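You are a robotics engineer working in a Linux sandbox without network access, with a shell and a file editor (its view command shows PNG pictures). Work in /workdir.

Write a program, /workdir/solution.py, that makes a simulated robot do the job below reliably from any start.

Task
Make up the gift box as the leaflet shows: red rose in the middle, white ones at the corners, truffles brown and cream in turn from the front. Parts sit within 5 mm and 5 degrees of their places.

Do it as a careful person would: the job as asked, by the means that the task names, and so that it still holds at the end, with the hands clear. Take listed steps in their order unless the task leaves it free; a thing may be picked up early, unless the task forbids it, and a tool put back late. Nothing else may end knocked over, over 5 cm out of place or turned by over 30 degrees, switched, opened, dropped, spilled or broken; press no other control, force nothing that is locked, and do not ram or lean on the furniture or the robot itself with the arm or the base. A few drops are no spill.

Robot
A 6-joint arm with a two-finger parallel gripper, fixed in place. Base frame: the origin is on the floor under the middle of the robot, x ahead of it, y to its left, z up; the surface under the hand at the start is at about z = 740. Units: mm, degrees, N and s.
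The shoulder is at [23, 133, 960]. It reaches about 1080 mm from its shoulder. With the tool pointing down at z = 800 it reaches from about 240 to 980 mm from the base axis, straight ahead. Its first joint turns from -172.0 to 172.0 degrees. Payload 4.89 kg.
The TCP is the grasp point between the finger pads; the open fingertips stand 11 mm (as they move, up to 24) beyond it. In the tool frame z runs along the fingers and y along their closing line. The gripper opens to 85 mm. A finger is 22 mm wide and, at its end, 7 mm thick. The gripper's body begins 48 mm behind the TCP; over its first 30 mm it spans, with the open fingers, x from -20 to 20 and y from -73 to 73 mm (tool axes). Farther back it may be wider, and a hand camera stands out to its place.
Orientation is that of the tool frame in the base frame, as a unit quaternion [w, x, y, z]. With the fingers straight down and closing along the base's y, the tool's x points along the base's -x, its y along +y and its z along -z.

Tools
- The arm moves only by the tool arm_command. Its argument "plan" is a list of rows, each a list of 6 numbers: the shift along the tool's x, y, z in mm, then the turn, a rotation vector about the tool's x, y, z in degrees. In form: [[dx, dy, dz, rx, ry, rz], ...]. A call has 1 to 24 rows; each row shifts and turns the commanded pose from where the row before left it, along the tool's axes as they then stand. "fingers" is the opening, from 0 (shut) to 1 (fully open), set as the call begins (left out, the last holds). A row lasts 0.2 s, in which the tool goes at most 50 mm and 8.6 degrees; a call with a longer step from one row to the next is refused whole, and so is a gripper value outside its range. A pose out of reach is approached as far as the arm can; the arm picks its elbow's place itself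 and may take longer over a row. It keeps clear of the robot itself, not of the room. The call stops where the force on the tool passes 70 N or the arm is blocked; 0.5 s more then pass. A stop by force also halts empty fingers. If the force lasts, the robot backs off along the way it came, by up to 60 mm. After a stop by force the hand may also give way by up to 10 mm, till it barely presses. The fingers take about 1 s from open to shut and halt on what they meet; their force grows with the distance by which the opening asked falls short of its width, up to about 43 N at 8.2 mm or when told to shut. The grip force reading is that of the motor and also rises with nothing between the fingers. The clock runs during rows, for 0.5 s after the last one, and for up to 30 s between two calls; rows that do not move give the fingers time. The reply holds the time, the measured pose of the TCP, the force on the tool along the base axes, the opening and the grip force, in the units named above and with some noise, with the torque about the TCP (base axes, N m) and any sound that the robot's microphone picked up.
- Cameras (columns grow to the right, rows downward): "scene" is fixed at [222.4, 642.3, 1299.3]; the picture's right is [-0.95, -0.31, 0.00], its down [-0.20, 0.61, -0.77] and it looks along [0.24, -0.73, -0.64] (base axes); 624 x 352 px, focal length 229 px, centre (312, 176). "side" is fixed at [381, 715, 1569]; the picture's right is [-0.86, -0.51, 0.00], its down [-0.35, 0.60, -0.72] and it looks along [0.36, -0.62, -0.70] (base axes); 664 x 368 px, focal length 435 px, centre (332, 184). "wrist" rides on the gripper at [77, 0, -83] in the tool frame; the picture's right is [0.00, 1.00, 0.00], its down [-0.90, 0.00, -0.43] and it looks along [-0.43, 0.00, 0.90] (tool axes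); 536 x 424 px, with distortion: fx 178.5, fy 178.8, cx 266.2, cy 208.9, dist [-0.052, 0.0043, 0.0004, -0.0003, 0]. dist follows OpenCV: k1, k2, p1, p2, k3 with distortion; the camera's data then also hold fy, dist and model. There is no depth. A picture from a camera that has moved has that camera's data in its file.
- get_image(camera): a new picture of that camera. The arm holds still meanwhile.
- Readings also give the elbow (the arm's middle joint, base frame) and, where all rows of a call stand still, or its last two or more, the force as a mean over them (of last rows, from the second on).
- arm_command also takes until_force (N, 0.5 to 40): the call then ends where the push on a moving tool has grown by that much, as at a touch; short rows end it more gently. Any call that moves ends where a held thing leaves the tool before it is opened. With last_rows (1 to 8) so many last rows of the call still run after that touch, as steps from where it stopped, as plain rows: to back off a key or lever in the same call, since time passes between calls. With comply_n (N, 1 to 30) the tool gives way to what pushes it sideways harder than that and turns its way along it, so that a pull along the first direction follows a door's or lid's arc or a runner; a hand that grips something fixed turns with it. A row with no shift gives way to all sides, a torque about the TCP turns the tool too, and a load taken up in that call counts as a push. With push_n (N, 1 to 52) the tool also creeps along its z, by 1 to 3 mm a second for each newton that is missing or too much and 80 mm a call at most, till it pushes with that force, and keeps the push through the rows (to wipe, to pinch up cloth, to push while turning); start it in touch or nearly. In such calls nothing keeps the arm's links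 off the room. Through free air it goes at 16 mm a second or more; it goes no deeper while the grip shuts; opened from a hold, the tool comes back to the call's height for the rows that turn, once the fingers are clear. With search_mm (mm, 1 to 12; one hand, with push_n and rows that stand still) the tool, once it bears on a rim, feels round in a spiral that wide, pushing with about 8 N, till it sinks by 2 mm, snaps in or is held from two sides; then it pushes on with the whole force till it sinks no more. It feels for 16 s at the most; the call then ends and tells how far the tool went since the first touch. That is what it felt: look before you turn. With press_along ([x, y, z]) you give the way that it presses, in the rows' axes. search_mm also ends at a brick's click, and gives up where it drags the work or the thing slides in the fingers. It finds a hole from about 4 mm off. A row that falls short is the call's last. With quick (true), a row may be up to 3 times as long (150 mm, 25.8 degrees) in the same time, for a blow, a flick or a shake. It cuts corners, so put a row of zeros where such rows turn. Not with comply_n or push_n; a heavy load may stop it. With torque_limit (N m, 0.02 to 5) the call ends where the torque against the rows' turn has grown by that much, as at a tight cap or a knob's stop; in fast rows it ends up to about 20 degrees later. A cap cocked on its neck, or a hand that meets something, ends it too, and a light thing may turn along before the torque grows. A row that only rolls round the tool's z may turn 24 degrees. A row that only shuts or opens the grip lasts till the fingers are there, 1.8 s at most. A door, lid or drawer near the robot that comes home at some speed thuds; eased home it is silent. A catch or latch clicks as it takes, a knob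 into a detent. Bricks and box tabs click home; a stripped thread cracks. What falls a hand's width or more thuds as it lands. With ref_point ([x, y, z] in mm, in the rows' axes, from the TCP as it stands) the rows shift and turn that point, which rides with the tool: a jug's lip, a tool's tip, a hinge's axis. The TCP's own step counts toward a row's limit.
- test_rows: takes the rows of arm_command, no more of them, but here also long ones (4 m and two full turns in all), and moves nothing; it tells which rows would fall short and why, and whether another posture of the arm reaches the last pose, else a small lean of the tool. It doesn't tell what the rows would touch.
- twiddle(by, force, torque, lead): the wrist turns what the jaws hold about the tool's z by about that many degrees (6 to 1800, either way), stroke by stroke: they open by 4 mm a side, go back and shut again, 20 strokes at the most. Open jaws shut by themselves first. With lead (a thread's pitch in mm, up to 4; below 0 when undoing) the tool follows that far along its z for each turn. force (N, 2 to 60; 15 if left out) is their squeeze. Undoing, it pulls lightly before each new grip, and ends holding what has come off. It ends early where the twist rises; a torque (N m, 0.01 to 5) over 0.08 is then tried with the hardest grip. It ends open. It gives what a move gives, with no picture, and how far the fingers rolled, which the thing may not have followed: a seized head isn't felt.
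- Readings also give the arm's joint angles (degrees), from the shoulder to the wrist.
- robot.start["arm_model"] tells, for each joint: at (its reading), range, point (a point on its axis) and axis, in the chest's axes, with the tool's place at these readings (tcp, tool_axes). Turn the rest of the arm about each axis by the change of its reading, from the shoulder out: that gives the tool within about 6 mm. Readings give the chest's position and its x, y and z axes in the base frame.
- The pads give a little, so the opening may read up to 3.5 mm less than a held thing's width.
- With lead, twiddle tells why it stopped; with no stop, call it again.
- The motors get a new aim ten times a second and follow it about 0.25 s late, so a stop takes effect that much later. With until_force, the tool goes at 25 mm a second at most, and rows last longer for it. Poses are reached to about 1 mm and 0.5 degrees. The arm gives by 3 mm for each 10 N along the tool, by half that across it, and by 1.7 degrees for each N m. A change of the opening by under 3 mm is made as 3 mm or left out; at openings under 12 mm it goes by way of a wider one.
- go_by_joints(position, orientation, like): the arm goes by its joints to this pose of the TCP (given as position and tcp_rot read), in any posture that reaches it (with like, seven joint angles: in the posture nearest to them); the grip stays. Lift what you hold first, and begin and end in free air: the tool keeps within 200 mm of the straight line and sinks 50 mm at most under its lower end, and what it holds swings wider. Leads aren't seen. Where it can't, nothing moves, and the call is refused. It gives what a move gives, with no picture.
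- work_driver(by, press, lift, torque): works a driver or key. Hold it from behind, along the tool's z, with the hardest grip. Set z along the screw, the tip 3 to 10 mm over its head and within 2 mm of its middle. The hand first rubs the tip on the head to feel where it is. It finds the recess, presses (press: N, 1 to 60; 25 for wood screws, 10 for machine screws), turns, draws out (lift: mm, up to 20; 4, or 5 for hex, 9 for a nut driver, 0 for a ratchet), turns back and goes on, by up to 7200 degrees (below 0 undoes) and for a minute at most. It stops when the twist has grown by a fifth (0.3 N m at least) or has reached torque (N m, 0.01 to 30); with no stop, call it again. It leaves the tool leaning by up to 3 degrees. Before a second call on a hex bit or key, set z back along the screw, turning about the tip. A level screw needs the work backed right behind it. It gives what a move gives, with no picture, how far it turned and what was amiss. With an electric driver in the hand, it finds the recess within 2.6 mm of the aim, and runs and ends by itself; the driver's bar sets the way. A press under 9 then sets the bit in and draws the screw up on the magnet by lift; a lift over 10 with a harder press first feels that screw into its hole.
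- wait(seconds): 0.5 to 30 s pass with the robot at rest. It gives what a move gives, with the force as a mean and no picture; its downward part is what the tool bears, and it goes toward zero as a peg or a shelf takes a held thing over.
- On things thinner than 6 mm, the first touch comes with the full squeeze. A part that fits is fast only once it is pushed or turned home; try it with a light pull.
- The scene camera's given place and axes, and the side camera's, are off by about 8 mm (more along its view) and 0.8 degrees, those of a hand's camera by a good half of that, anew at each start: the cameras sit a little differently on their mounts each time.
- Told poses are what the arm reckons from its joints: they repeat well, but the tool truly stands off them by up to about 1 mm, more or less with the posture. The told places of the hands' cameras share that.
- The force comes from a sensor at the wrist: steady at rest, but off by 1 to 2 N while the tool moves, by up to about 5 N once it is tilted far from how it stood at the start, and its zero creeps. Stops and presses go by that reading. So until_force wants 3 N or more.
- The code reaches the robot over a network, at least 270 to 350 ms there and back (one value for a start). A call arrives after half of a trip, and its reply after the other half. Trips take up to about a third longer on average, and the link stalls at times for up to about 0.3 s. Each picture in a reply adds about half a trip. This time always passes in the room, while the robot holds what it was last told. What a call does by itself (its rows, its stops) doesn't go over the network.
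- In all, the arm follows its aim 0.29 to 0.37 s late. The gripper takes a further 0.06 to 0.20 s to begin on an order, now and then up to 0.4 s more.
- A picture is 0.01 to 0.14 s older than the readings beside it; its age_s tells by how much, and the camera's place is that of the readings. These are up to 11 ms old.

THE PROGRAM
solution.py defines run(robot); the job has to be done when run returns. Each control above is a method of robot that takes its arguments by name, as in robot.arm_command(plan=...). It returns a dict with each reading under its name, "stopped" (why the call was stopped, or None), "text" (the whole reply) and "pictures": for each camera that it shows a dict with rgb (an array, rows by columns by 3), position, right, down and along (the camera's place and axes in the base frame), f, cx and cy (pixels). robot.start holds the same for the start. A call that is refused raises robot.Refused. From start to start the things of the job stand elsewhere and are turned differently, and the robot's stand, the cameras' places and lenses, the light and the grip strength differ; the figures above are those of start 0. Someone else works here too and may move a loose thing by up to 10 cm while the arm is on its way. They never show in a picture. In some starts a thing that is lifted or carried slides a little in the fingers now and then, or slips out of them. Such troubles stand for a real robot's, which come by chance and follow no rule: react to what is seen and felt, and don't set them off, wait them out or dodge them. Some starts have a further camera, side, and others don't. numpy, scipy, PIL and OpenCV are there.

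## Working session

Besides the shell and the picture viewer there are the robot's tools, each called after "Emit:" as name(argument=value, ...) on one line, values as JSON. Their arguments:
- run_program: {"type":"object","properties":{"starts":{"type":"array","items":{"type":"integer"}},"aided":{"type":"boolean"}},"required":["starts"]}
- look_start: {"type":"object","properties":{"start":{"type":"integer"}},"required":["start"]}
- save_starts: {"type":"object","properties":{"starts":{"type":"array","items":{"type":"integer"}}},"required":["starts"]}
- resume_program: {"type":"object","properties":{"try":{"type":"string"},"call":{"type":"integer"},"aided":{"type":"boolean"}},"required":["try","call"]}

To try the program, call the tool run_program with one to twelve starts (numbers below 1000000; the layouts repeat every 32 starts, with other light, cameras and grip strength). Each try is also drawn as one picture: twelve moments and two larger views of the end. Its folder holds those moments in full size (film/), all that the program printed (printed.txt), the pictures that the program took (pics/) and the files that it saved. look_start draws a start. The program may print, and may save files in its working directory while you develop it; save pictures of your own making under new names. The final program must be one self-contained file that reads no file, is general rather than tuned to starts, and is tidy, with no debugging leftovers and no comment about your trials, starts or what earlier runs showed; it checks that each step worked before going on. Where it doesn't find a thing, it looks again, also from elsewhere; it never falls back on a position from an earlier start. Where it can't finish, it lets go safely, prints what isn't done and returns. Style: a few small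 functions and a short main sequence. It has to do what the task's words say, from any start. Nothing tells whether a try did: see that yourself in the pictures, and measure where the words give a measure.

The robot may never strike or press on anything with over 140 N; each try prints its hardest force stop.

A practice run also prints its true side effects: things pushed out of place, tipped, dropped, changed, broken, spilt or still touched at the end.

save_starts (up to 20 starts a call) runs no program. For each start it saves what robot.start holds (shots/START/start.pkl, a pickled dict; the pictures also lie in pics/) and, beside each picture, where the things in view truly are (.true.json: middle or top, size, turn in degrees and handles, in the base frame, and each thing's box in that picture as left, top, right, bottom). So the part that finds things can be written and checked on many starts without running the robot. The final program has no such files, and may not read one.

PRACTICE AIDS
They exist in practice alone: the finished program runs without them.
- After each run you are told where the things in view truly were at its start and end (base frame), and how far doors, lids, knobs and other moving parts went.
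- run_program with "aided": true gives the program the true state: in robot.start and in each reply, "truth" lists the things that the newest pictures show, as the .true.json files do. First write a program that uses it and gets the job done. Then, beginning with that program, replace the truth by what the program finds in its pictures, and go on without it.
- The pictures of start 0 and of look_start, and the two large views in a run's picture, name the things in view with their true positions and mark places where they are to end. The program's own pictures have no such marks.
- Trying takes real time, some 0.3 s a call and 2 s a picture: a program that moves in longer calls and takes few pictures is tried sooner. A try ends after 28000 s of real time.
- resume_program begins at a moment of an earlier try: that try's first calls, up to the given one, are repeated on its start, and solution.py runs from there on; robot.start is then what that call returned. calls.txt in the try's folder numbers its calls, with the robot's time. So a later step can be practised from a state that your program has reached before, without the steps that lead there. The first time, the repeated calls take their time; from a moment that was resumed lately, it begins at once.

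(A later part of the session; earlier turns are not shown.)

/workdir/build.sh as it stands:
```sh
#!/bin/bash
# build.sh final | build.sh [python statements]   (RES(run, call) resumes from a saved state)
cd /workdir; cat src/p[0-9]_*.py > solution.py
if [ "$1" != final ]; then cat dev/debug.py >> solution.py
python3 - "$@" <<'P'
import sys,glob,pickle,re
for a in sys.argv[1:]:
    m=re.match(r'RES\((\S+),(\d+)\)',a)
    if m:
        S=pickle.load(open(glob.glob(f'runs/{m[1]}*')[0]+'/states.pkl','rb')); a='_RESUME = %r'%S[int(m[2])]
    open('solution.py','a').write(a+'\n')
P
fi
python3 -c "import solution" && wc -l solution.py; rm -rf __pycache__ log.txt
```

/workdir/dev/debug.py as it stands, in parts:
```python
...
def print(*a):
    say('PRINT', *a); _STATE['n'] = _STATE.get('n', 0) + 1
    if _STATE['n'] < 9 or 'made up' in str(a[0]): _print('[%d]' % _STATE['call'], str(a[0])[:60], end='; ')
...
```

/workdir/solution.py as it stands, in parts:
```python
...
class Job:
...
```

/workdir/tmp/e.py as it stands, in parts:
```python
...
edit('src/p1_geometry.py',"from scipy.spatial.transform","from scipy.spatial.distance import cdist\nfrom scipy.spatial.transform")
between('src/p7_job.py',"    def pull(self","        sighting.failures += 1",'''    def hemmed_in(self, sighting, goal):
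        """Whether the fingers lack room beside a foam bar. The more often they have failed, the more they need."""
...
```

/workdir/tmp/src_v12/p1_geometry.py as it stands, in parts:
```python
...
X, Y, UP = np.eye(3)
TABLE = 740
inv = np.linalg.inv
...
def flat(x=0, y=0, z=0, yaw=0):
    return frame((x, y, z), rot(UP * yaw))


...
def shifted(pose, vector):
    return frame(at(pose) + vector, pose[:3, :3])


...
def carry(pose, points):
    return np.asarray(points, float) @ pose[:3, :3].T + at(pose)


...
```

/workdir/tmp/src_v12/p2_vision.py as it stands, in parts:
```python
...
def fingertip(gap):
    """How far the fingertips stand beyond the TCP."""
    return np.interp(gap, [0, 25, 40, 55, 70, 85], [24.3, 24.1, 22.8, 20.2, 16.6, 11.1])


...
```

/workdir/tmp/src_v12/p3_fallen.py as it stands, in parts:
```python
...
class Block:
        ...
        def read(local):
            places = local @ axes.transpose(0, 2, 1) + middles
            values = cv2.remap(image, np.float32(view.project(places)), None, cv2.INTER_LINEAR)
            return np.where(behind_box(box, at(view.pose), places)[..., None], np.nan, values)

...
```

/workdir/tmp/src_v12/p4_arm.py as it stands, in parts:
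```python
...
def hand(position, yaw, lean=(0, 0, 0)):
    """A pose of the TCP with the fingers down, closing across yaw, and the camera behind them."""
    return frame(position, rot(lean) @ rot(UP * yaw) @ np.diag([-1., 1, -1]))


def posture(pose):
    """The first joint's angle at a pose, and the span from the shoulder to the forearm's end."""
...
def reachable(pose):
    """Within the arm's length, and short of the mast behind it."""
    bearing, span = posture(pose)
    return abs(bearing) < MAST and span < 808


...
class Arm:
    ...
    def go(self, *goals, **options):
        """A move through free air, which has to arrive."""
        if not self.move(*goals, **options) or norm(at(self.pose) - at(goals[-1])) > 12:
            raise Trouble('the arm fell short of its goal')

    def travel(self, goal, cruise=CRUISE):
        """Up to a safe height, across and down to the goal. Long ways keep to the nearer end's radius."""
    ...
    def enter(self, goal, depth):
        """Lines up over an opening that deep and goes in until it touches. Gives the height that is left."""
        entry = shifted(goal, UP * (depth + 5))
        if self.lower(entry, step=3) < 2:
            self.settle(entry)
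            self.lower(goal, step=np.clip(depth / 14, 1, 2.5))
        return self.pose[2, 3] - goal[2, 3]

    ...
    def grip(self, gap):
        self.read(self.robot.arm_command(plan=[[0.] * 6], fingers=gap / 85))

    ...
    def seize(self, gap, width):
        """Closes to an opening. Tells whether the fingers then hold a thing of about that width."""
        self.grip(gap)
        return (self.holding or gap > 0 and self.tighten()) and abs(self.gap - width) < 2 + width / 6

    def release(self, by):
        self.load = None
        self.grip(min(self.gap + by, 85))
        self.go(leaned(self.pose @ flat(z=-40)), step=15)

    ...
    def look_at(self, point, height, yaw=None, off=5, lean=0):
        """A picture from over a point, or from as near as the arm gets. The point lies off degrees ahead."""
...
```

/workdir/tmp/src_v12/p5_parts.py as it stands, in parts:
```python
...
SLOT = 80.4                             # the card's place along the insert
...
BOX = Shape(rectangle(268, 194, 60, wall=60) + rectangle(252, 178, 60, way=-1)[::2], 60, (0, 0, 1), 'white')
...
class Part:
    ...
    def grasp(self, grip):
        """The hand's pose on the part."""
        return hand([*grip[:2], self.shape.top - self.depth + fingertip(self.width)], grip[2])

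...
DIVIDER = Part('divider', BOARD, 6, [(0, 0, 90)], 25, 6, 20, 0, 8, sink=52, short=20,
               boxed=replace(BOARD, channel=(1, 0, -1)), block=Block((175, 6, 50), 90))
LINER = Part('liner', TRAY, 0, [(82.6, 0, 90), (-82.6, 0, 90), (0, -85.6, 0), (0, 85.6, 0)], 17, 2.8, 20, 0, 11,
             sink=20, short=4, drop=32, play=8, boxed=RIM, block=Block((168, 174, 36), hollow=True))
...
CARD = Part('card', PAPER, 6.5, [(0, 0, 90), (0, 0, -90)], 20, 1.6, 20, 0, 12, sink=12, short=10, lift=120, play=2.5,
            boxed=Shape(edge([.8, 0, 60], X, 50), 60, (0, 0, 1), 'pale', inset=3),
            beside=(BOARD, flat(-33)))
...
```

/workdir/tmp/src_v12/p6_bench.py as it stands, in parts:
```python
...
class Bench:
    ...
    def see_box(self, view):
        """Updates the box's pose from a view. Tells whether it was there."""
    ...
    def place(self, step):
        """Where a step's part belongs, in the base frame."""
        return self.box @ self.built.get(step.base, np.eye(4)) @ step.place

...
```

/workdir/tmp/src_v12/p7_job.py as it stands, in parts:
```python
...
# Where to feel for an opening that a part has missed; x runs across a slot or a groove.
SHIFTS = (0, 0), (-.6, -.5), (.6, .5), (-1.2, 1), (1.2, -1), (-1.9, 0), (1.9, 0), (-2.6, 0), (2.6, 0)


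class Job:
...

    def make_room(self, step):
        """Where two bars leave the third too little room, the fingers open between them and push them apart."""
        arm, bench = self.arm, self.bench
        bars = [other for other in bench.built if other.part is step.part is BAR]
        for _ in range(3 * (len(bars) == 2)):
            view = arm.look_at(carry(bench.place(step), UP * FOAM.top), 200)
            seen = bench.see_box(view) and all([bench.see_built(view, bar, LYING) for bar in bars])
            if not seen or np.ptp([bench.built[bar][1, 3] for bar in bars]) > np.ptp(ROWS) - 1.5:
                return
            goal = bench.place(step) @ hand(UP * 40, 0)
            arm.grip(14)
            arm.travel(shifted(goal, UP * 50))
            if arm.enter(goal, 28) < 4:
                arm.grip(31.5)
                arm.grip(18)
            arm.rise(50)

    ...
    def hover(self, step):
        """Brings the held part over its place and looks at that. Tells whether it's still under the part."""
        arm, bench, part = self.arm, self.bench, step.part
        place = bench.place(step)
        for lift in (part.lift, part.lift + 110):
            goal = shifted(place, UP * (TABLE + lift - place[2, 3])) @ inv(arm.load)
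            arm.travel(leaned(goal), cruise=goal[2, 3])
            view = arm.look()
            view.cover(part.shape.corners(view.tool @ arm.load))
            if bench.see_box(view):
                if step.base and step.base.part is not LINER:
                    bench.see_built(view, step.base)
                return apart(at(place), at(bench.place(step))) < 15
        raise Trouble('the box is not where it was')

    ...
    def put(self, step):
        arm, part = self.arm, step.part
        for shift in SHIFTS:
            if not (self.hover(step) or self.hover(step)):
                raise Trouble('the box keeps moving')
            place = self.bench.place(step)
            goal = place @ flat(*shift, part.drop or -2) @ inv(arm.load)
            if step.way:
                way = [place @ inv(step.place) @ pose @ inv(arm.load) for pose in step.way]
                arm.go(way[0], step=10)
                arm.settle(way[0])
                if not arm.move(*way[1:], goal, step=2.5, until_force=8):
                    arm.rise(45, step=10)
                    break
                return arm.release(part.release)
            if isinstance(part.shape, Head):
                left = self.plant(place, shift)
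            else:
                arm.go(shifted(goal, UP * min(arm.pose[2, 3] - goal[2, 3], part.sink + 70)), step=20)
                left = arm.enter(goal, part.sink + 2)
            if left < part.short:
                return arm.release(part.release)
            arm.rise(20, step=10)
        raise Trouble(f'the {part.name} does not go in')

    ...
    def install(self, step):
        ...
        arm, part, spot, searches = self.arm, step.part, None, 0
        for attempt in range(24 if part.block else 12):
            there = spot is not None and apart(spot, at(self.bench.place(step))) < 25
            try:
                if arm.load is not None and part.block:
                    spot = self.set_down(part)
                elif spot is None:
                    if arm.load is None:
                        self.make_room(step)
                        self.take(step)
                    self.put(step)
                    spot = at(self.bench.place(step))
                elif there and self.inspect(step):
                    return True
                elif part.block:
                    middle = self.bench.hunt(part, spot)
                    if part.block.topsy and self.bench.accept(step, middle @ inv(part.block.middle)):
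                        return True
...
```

View /workdir/tmp/a.png

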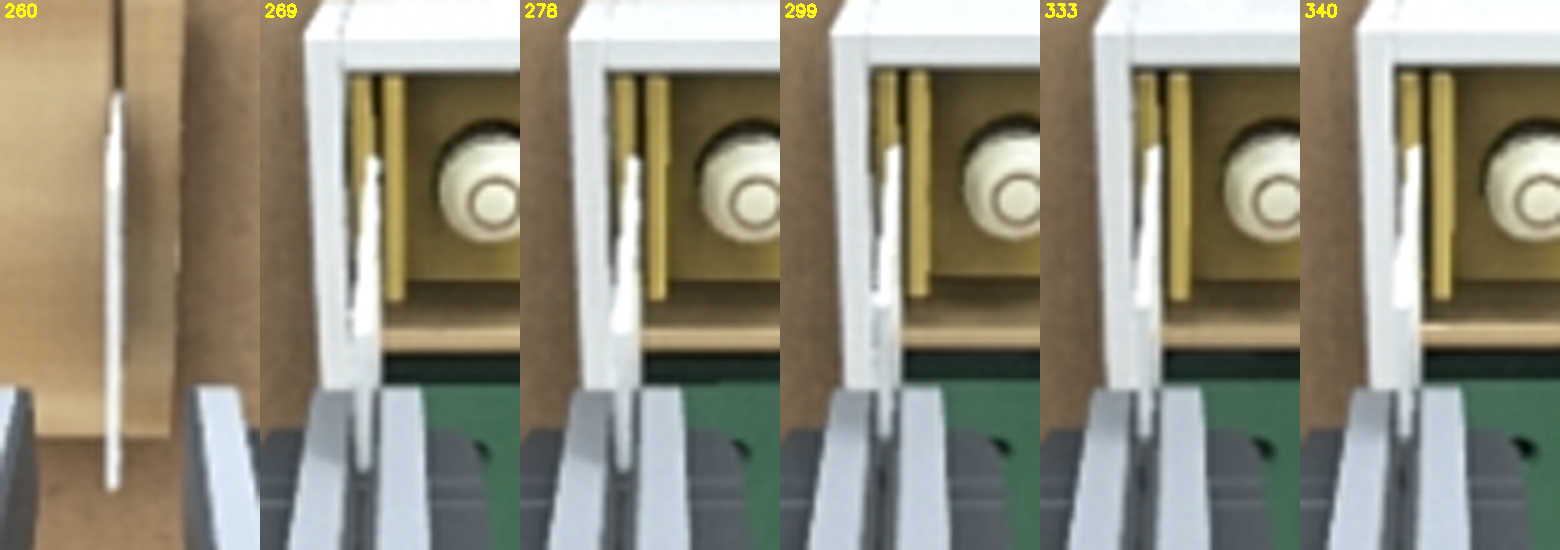

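```bash
cd /workdir && python3 - <<'P'
p='src/p7_job.py'; s=open(p).read()
def rep(a,b):
    global s
    assert s.count(a)==1,a
    s=s.replace(a,b)
rep("(-2.6, 0), (2.6, 0)\n","(-2.6, 0), (2.6, 0), (0, 0)\n")
rep('''    def make_room(self, step):
''','''    def fetch_box(self, step):
        """Where the box's back corners are out of reach, draws it nearer by its front wall while that is free."""
        arm, bench = self.arm, self.bench
        corners = [hand([x, SLOT, 150], 0) for x in (-95, 95)]
        for _ in range(3 * (step.part in (DIVIDER, LINER))):
            excess = sum(not all(reachable(bench.box @ flat(y=-y) @ p) for p in corners) for y in range(100))
            if not excess:
                return
            goal = bench.box @ hand([0, -93, BOX.top - 20 + fingertip(8)], 0)
            arm.grip(24)
            arm.travel(shifted(goal, UP * 45))
            if arm.enter(goal, 20) < 4 and arm.seize(0, 8):
                arm.go(shifted(goal, -(excess + 8) * bench.box[:3, 1]), step=5)
            arm.release(16)
            bench.see_box(arm.look_at(carry(bench.box, UP * BOX.top), 240))

    def make_room(self, step):
''')
rep('''                        self.make_room(step)
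''','''                        self.fetch_box(step)
                        self.make_room(step)
''')
rep('''        place = bench.place(step)
        for lift in (part.lift, part.lift + 110):
            goal = shifted(place, UP * (TABLE + lift - place[2, 3])) @ inv(arm.load)
''','''        place, grasp = bench.place(step), inv(arm.load)
        for lift, aside in ((part.lift, 0), (part.lift + 110, -2 * grasp[0, 3])):   # the part may hide the box
            goal = shifted(place, UP * (TABLE + lift - place[2, 3])) @ flat(aside) @ grasp
''')
rep('''        arm, part = self.arm, step.part
        for shift in SHIFTS:
''','''        arm, part, short = self.arm, step.part, step.part.short
        for shift in SHIFTS:
''')
rep('''            if left < part.short:
                return arm.release(part.release)
''','''            if left < short:
                return arm.release(part.release)
            if part is CARD:        # it may have slid in the fingers, so its depth counts from the slot's rim
                short = max(short, left - 9)
''')
open(p,'w').write(s)
P
awk 'length>120' src/*.py
cat > tmp/k2.py <<'P'
import sys; sys.path.insert(0,'dev')
from lib import *
B=[(826,-19,-89),(684,-297,-135),(755,115,-87),(757,39,-90),(732,-60,-86),(770,48,-91),(694,-20,-92),(831,43,-93),(778,-75,-98),(707,-51,-88),(774,66,-102),(609,-519,-128),(749,-88,-91),(791,48,-88),(761,-66,-90),(720,-11,-93),(736,-64,-87),(784,-59,-96),(851,-13,-87),(707,-40,-92),(746,62,-88),(705,-51,-83),(754,36,-95),(819,4,-88),(639,-303,-135),(796,65,-91),(797,65,-85),(342,-592,-175),(818,-7,-100),(799,-85,-103),(608,-381,-136),(838,-34,-93),(884,37,-94),(858,-17,-87),(899,-19,-87),(708,-354,-131),(930,0,-87)]
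corners=[hand([x,SLOT,150],0) for x in (-95,95)]
for x,y,a in B:
    b=flat(x,y,740,a); print('%d:%.0f/%d'%(x,max(posture(b@p)[1] for p in corners),sum(not all(reachable(b@flat(y=-y)@p) for p in corners) for y in range(100))),end=' ')
P
python3 tmp/k2.py; ./build.sh "_LAST=11"
```

```text
826:765/0 684:711/0 755:709/0 757:699/0 732:684/0 770:714/0 694:633/0 831:776/0 778:721/0 707:655/0 774:734/0 609:758/0 749:700/0 791:731/0 761:708/0 720:660/0 736:687/0 784:724/0 851:791/0 707:648/0 746:690/0 705:659/0 754:702/0 819:756/0 639:672/0 796:743/0 797:735/0 342:677/0 818:766/0 799:748/0 608:679/0 838:774/0 884:828/21 858:798/0 899:839/32 708:750/0 930:867/61 1578 solution.py
```

```bash
cd /workdir && ./build.sh "_wrap(Job, 'fetch_box', lambda s, *a: _p(s.bench.box))" "_wrap(Job, 'hover', lambda s, *a: _p(s.arm.pose))"
```

```text
1579 solution.py
```

Emit:
run_program(starts=[380,371], aided=false)

```text
start 380: the program ran to its end; ended at 1212 s after 590 calls; force stops 0; side effects: none; picture: runs/097_start380/film.png
truly, at the start (base frame, mm): wooden gift box middle [838.0, -34.0, 770.0], turned -93.0 degrees; plywood divider middle [658.0, -47.0, 771.0], turned -12.0 degrees; plastic liner middle [700.0, -327.0, 758.0], turned 180.0 degrees; foam bar middle [926.0, -244.0, 762.0], turned 13.0 degrees; foam bar middle [919.0, -338.0, 762.0], turned 3.0 degrees; foam bar middle [965.0, -426.0, 762.0], turned -4.0 degrees; short rose middle [850.0, 319.0, 795.0], turned -91.0 degrees; short rose middle [926.0, 320.0, 795.0], turned -51.0 degrees; short rose middle [772.0, 170.0, 795.0], turned -11.0 degrees; short rose middle [846.0, 169.0, 795.0], turned 29.0 degrees; short rose middle [924.0, 165.0, 795.0], turned 69.0 degrees;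 short rose middle [771.0, 320.0, 795.0], turned 109.0 degrees; short rose middle [922.0, 242.0, 795.0], turned 149.0 degrees; short rose middle [772.0, 244.0, 795.0], turned -171.0 degrees; short rose middle [848.0, 243.0, 795.0], turned -131.0 degrees; truffle insert middle [773.0, -573.0, 765.0], turned 79.0 degrees
truly, at the end (base frame, mm): wooden gift box middle [838.0, -34.0, 770.0], turned -93.0 degrees; plywood divider middle [836.0, -90.0, 773.0], turned -93.0 degrees; plastic liner middle [840.0, 5.0, 766.0], turned -93.0 degrees; foam bar middle [785.0, 7.0, 774.0], turned -93.0 degrees; foam bar middle [896.0, 2.0, 774.0], turned 86.0 degrees; foam bar middle [840.0, 4.0, 774.0], turned 86.0 degrees; short rose middle [789.0, 63.0, 801.0], turned -35.0 degrees; short rose middle [785.0, 6.0, 801.0], turned -50.0 degrees; short rose middle [899.0, 59.0, 801.0], turned -29.0 degrees; short rose middle [835.0, -52.0, 801.0], turned -45.0 degrees; short rose middle [843.0, 4.0, 801.0], turned 134.0 degrees; short rose middle [845.0, 59.0, 801.0], turned 136.0 degrees; short rose middle [782.0, -50.0, 801.0], turned 141.0 degrees; short rose middle [896.0, 0.0, 801.0], turned 136.0 degrees; short rose middle [892.0, -56.0, 801.0], turned 146.0 degrees; truffle insert middle [834.0, -129.0, 773.0], turned -93.0 degrees
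[590] The gift box is made up.;

start 371: the program ran to its end; ended at 1309 s after 604 calls; force stops 0; side effects: none; picture: runs/097_start371/film.png
truly, at the start (base frame, mm): wooden gift box middle [754.0, 36.0, 770.0], turned -95.0 degrees; plywood divider middle [598.0, -47.0, 771.0], turned -11.0 degrees; plastic liner middle [647.0, -233.0, 758.0], turned -90.0 degrees; foam bar middle [873.0, -207.0, 762.0], turned -9.0 degrees; foam bar middle [871.0, -317.0, 762.0], turned 8.0 degrees; foam bar middle [811.0, -481.0, 762.0], turned 27.0 degrees; short rose middle [786.0, 401.0, 795.0], turned -93.0 degrees; short rose middle [862.0, 399.0, 795.0], turned -53.0 degrees; short rose middle [702.0, 255.0, 795.0], turned -13.0 degrees; short rose middle [776.0, 252.0, 795.0], turned 27.0 degrees; short rose middle [854.0, 245.0, 795.0], turned 67.0 degrees; short rose middle [707.0, 406.0, 795.0], turned 107.0 degrees; short rose middle [855.0, 322.0, 795.0], turned 147.0 degrees; short rose middle [705.0, 329.0, 795.0], turned -173.0 degrees; short rose middle [781.0, 325.0, 795.0], turned -133.0 degrees; truffle insert middle [633.0, -464.0, 765.0], turned -27.0 degrees
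truly, at the end (base frame, mm): wooden gift box middle [754.0, 36.0, 770.0], turned -95.0 degrees; plywood divider middle [748.0, -20.0, 773.0], turned 85.0 degrees; plastic liner middle [756.0, 74.0, 766.0], turned -95.0 degrees; foam bar middle [756.0, 73.0, 774.0], turned 85.0 degrees; foam bar middle [701.0, 78.0, 774.0], turned 85.0 degrees; foam bar middle [811.0, 68.0, 774.0], turned 85.0 degrees; short rose middle [707.0, 135.0, 801.0], turned -37.0 degrees; short rose middle [750.0, 18.0, 801.0], turned -46.0 degrees; short rose middle [817.0, 125.0, 801.0], turned -32.0 degrees; short rose middle [763.0, 129.0, 801.0], turned -46.0 degrees; short rose middle [758.0, 72.0, 801.0], turned 134.0 degrees; short rose middle [701.0, 77.0, 801.0], turned 133.0 degrees; short rose middle [696.0, 21.0, 801.0], turned 146.0 degrees; short rose middle [811.0, 67.0, 801.0], turned 135.0 degrees; short rose middle [805.0, 12.0, 801.0], turned 145.0 degrees; truffle insert middle [745.0, -60.0, 773.0], turned -95.0 degrees
[80] foam bar: the foam bar is no longer there; [160] foam bar: no foam bar stands upright; [604] The gift box is made up.;
```

```bash
cd /workdir && sed -n '/INSTALL liner/,/INSTALL insert/p' runs/097_start371/log.txt | grep "plan_grip\|hover\|PRINT\|PULL\|hunt\|stands_ready\|LIFT\|INSTALL" | cut -c1-170
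```

```text
[51 129s] INSTALL liner
[53 133s]   plan_grip liner black(648.1 -234.5 740.0 y-90.0)1.00 -> [(648.1 -151.9 783.3 y180.0) (648.1 -234.5 740.0 y-90.0)] 
[67 161s]   hover liner -> True (750.6 -8.5 994.2 y175.2 t0.3)
[75 182s] INSTALL foam bar
[77 186s]   plan_grip foam bar green(874.8 -209.1 740.0 y-9.0)1.00 -> [(874.8 -209.1 788.5 y171.0) (874.8 -209.1 740.0 y-9.0)] 
[80 192s] PRINT foam bar: the foam bar is no longer there
[82 195s]   plan_grip foam bar green(871.9 -318.9 740.0 y8.1)1.00 -> [(871.9 -318.9 788.5 y8.1) (871.9 -318.9 740.0 y-171.9)] 
[95 224s]   hover foam bar -> True (701.9 76.2 888.5 y85.4)
[101 238s] INSTALL foam bar
[103 243s]   plan_grip foam bar green(812.1 -482.7 740.0 y27.5)1.00 -> [(812.1 -482.7 788.5 y27.5) (812.1 -482.7 740.0 y-152.5)] 
[113 268s]   hover foam bar -> True (814.3 65.5 887.3 y84.9)
[122 285s] INSTALL foam bar
[128 295s]   plan_grip foam bar green(948.6 -215.9 740.0 y-7.6)1.00 -> [(948.6 -215.9 788.5 y172.4 t2.0) (948.6 -215.9 740.0 y-7.6)] 
[128 295s] PULL foam bar (948.6 -215.9 740.0 y-7.6) 35 110
[160 385s] PRINT foam bar: no foam bar stands upright
[174 417s]   hunt foam bar [ 948.6 -215.9  740. ] -> (952.6 -194.3 762.0 y-5.7) []
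[174 417s]   stands_ready foam bar (952.6 -194.3 762.0 y-5.7) -> False 
[174 417s] LIFT foam bar (952.6 -194.3 762.0 y-5.7)
[197 488s]   hunt foam bar [ 648.1 -233.9  763.1] -> (647.5 -234.5 762.0 y-179.9) []
[199 508s]   plan_grip foam bar green(647.6 -234.3 740.0 y-179.8)1.00 -> [(647.6 -234.3 788.5 y0.2) (647.6 -234.3 740.0 y-179.8)] 
[199 508s]   stands_ready foam bar (647.5 -234.5 762.0 y-179.9) -> True 
[203 517s]   plan_grip foam bar green(647.4 -234.1 740.0 y-179.8)1.00 -> [(647.4 -234.1 788.5 y0.2) (647.4 -234.1 740.0 y-179.8)] 
[215 544s]   hover foam bar -> True (758.8 71.5 887.8 y85.1)
[223 560s] INSTALL insert
```

Emit:
resume_program(try="096_start380", call=11, aided=false)

```text
start 380: the program ran to its end; ended at 1226 s after 586 calls; force stops 0; side effects: none; picture: runs/098_start380/film.png
truly, at the start (base frame, mm): wooden gift box middle [838.0, -34.0, 770.0], turned -93.0 degrees; plywood divider middle [658.0, -47.0, 771.0], turned -12.0 degrees; plastic liner middle [700.0, -327.0, 758.0], turned 180.0 degrees; foam bar middle [926.0, -244.0, 762.0], turned 13.0 degrees; foam bar middle [919.0, -338.0, 762.0], turned 3.0 degrees; foam bar middle [965.0, -426.0, 762.0], turned -4.0 degrees; short rose middle [850.0, 319.0, 795.0], turned -91.0 degrees; short rose middle [926.0, 320.0, 795.0], turned -51.0 degrees; short rose middle [772.0, 170.0, 795.0], turned -11.0 degrees; short rose middle [846.0, 169.0, 795.0], turned 29.0 degrees; short rose middle [924.0, 165.0, 795.0], turned 69.0 degrees; short rose middle [771.0, 320.0, 795.0], turned 109.0 degrees; short rose middle [922.0, 242.0, 795.0], turned 149.0 degrees; short rose middle [772.0, 244.0, 795.0], turned -171.0 degrees; short rose middle [848.0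, 243.0, 795.0], turned -131.0 degrees; truffle insert middle [773.0, -573.0, 765.0], turned 79.0 degrees
truly, at the end (base frame, mm): wooden gift box middle [859.0, -22.0, 770.0], turned -87.0 degrees; plywood divider middle [863.0, -79.0, 773.0], turned -87.0 degrees; plastic liner middle [857.0, 18.0, 766.0], turned -87.0 degrees; foam bar middle [802.0, 13.0, 774.0], turned 93.0 degrees; foam bar middle [914.0, 21.0, 774.0], turned 93.0 degrees; foam bar middle [858.0, 17.0, 774.0], turned 93.0 degrees; short rose middle [800.0, 69.0, 801.0], turned -27.0 degrees; short rose middle [800.0, 13.0, 801.0], turned -43.0 degrees; short rose middle [911.0, 78.0, 801.0], turned -24.0 degrees; short rose middle [859.0, -39.0, 801.0], turned -38.0 degrees; short rose middle [859.0, 18.0, 801.0], turned 141.0 degrees; short rose middle [856.0, 71.0, 801.0], turned 143.0 degrees; short rose middle [804.0, -44.0, 801.0], turned 153.0 degrees; short rose middle [913.0, 20.0, 801.0], turned 140.0 degrees; short rose middle [917.0, -36.0, 801.0], turned 150.0 degrees; truffle insert middle [864.0, -117.0, 773.0], turned -87.0 degrees
[586] The gift box is made up.;
```

```bash
cd /workdir && grep "fetch_box\|PRINT" runs/098_start380/log.txt | head -3 | cut -c1-120; ./build.sh "RES(093,255)" "_LAST=11" && cat >> solution.py <<'P'
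_take0 = Job.take
def _take(s, step):
    _take0(s, step); s.arm.load = s.arm.load @ flat(z=8)
Job.take = _take
P
```

```text
[35 123s]   fetch_box divider -> None (860.2 -19.6 740.0 y-86.9)
[59 173s]   fetch_box liner -> None (860.5 -19.8 740.0 y-86.9)
[92 237s]   fetch_box foam bar -> None (860.4 -19.8 740.0 y-86.9)
1579 solution.py
```

Emit:
resume_program(try="093_start364", call=255, aided=false)

```text
start 364: the program ran to its end; ended at 655 s after 37 calls; force stops 0; side effects: none; picture: runs/099_start364/film.png
truly, at the start (base frame, mm): wooden gift box middle [720.0, -11.0, 770.0], turned -93.0 degrees; plywood divider middle [542.0, 92.0, 771.0], turned -2.0 degrees; plastic liner middle [578.0, -288.0, 758.0], turned -93.0 degrees; foam bar middle [809.0, -218.0, 762.0], turned -3.0 degrees; foam bar middle [794.0, -303.0, 762.0], turned -8.0 degrees; foam bar middle [780.0, -467.0, 762.0], turned -97.0 degrees; short rose middle [734.0, 353.0, 795.0], turned -92.0 degrees; short rose middle [810.0, 352.0, 795.0], turned -52.0 degrees; short rose middle [653.0, 206.0, 795.0], turned -12.0 degrees; short rose middle [727.0, 203.0, 795.0], turned 28.0 degrees; short rose middle [805.0, 197.0, 795.0], turned 68.0 degrees; short rose middle [655.0, 356.0, 795.0], turned 108.0 degrees; short rose middle [805.0, 275.0, 795.0], turned 148.0 degrees; short rose middle [654.0, 279.0, 795.0], turned -172.0 degrees; short rose middle [730.0, 276.0, 795.0], turned -132.0 degrees; truffle insert middle [623.0, -474.0, 765.0], turned 55.0 degrees
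truly, at the end (base frame, mm): wooden gift box middle [720.0, -11.0, 770.0], turned -93.0 degrees; plywood divider middle [717.0, -67.0, 773.0], turned -93.0 degrees; plastic liner middle [722.0, 28.0, 766.0], turned -93.0 degrees; foam bar middle [668.0, 30.0, 774.0], turned -93.0 degrees; foam bar middle [779.0, 25.0, 774.0], turned 87.0 degrees; foam bar middle [723.0, 27.0, 774.0], turned -93.0 degrees; short rose middle [734.0, 353.0, 795.0], turned -92.0 degrees; short rose middle [810.0, 352.0, 795.0], turned -52.0 degrees; short rose middle [653.0, 206.0, 795.0], turned -12.0 degrees; short rose middle [727.0, 203.0, 795.0], turned 28.0 degrees; short rose middle [805.0, 197.0, 795.0], turned 68.0 degrees; short rose middle [655.0, 356.0, 795.0], turned 108.0 degrees; short rose middle [805.0, 275.0, 795.0], turned 148.0 degrees; short rose middle [654.0, 279.0, 795.0], turned -172.0 degrees; short rose middle [730.0, 276.0, 795.0], turned -132.0 degrees; truffle insert middle [716.0, -107.0, 773.0], turned -93.0 degrees
[36] Stopped, because dev stop. Not done:;
```

```bash
cd /workdir && grep "enter\|STRAIGHT\|pale by\|PRINT\|see_built v card" runs/099_start364/log.txt | cut -c1-110
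```

```text
[5 592s]     fit pale by (-0.0 0.0 0.0 y0.0) 1.00
[7 600s]   enter (508.9 94.4 810.8 y-92.1) 20 -> 0.10 
[13 613s]   enter (798.5 -108.5 840.3 y-92.7) 14 -> 26.10 
[18 622s]   enter (798.1 -108.8 840.3 y-92.7) 14 -> 26.20 
[23 631s]   enter (799.4 -107.9 840.3 y-92.8) 14 -> 26.20 
[32 647s]   enter (797.9 -107.5 840.3 y-92.8) 14 -> 13.91 
[36 652s]     fit pale by (-0.0 -0.0 -0.0 y0.5 t0.8) 1.00
[36 652s]     fit pale by (0.1 0.0 0.0 y0.9) 1.00
[36 652s]   see_built v card [4. 4. 0. 0. 0. 4.] -> True (95.5 81.1 46.0 y90.5)
[36 652s] PRINT Stopped, because dev stop. Not done: red rose, white rose, white rose, white rose, white rose,
```

```bash
cd /workdir && python3 - <<'P'
p='src/p7_job.py'; s=open(p).read()
a="            if part is CARD:        # it may have slid in the fingers, so its depth counts from the slot's rim\n"
assert a in s
s=s.replace(a,"            if part is CARD and left < 30:      # it may have slid in the fingers, so depth counts from the slot's rim\n")
open(p,'w').write(s)
P
awk 'length>120' src/*.py; ./build.sh final && cp solution.py tmp/final_v13.py && rm -rf tmp/src_v13 && cp -r src tmp/src_v13; grep -c "truth\|_STATE\|open(\|pickle" solution.py; diff tmp/final_v12.py solution.py | grep -c '^[<>]'
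```

```text
1455 solution.py
0
31
```

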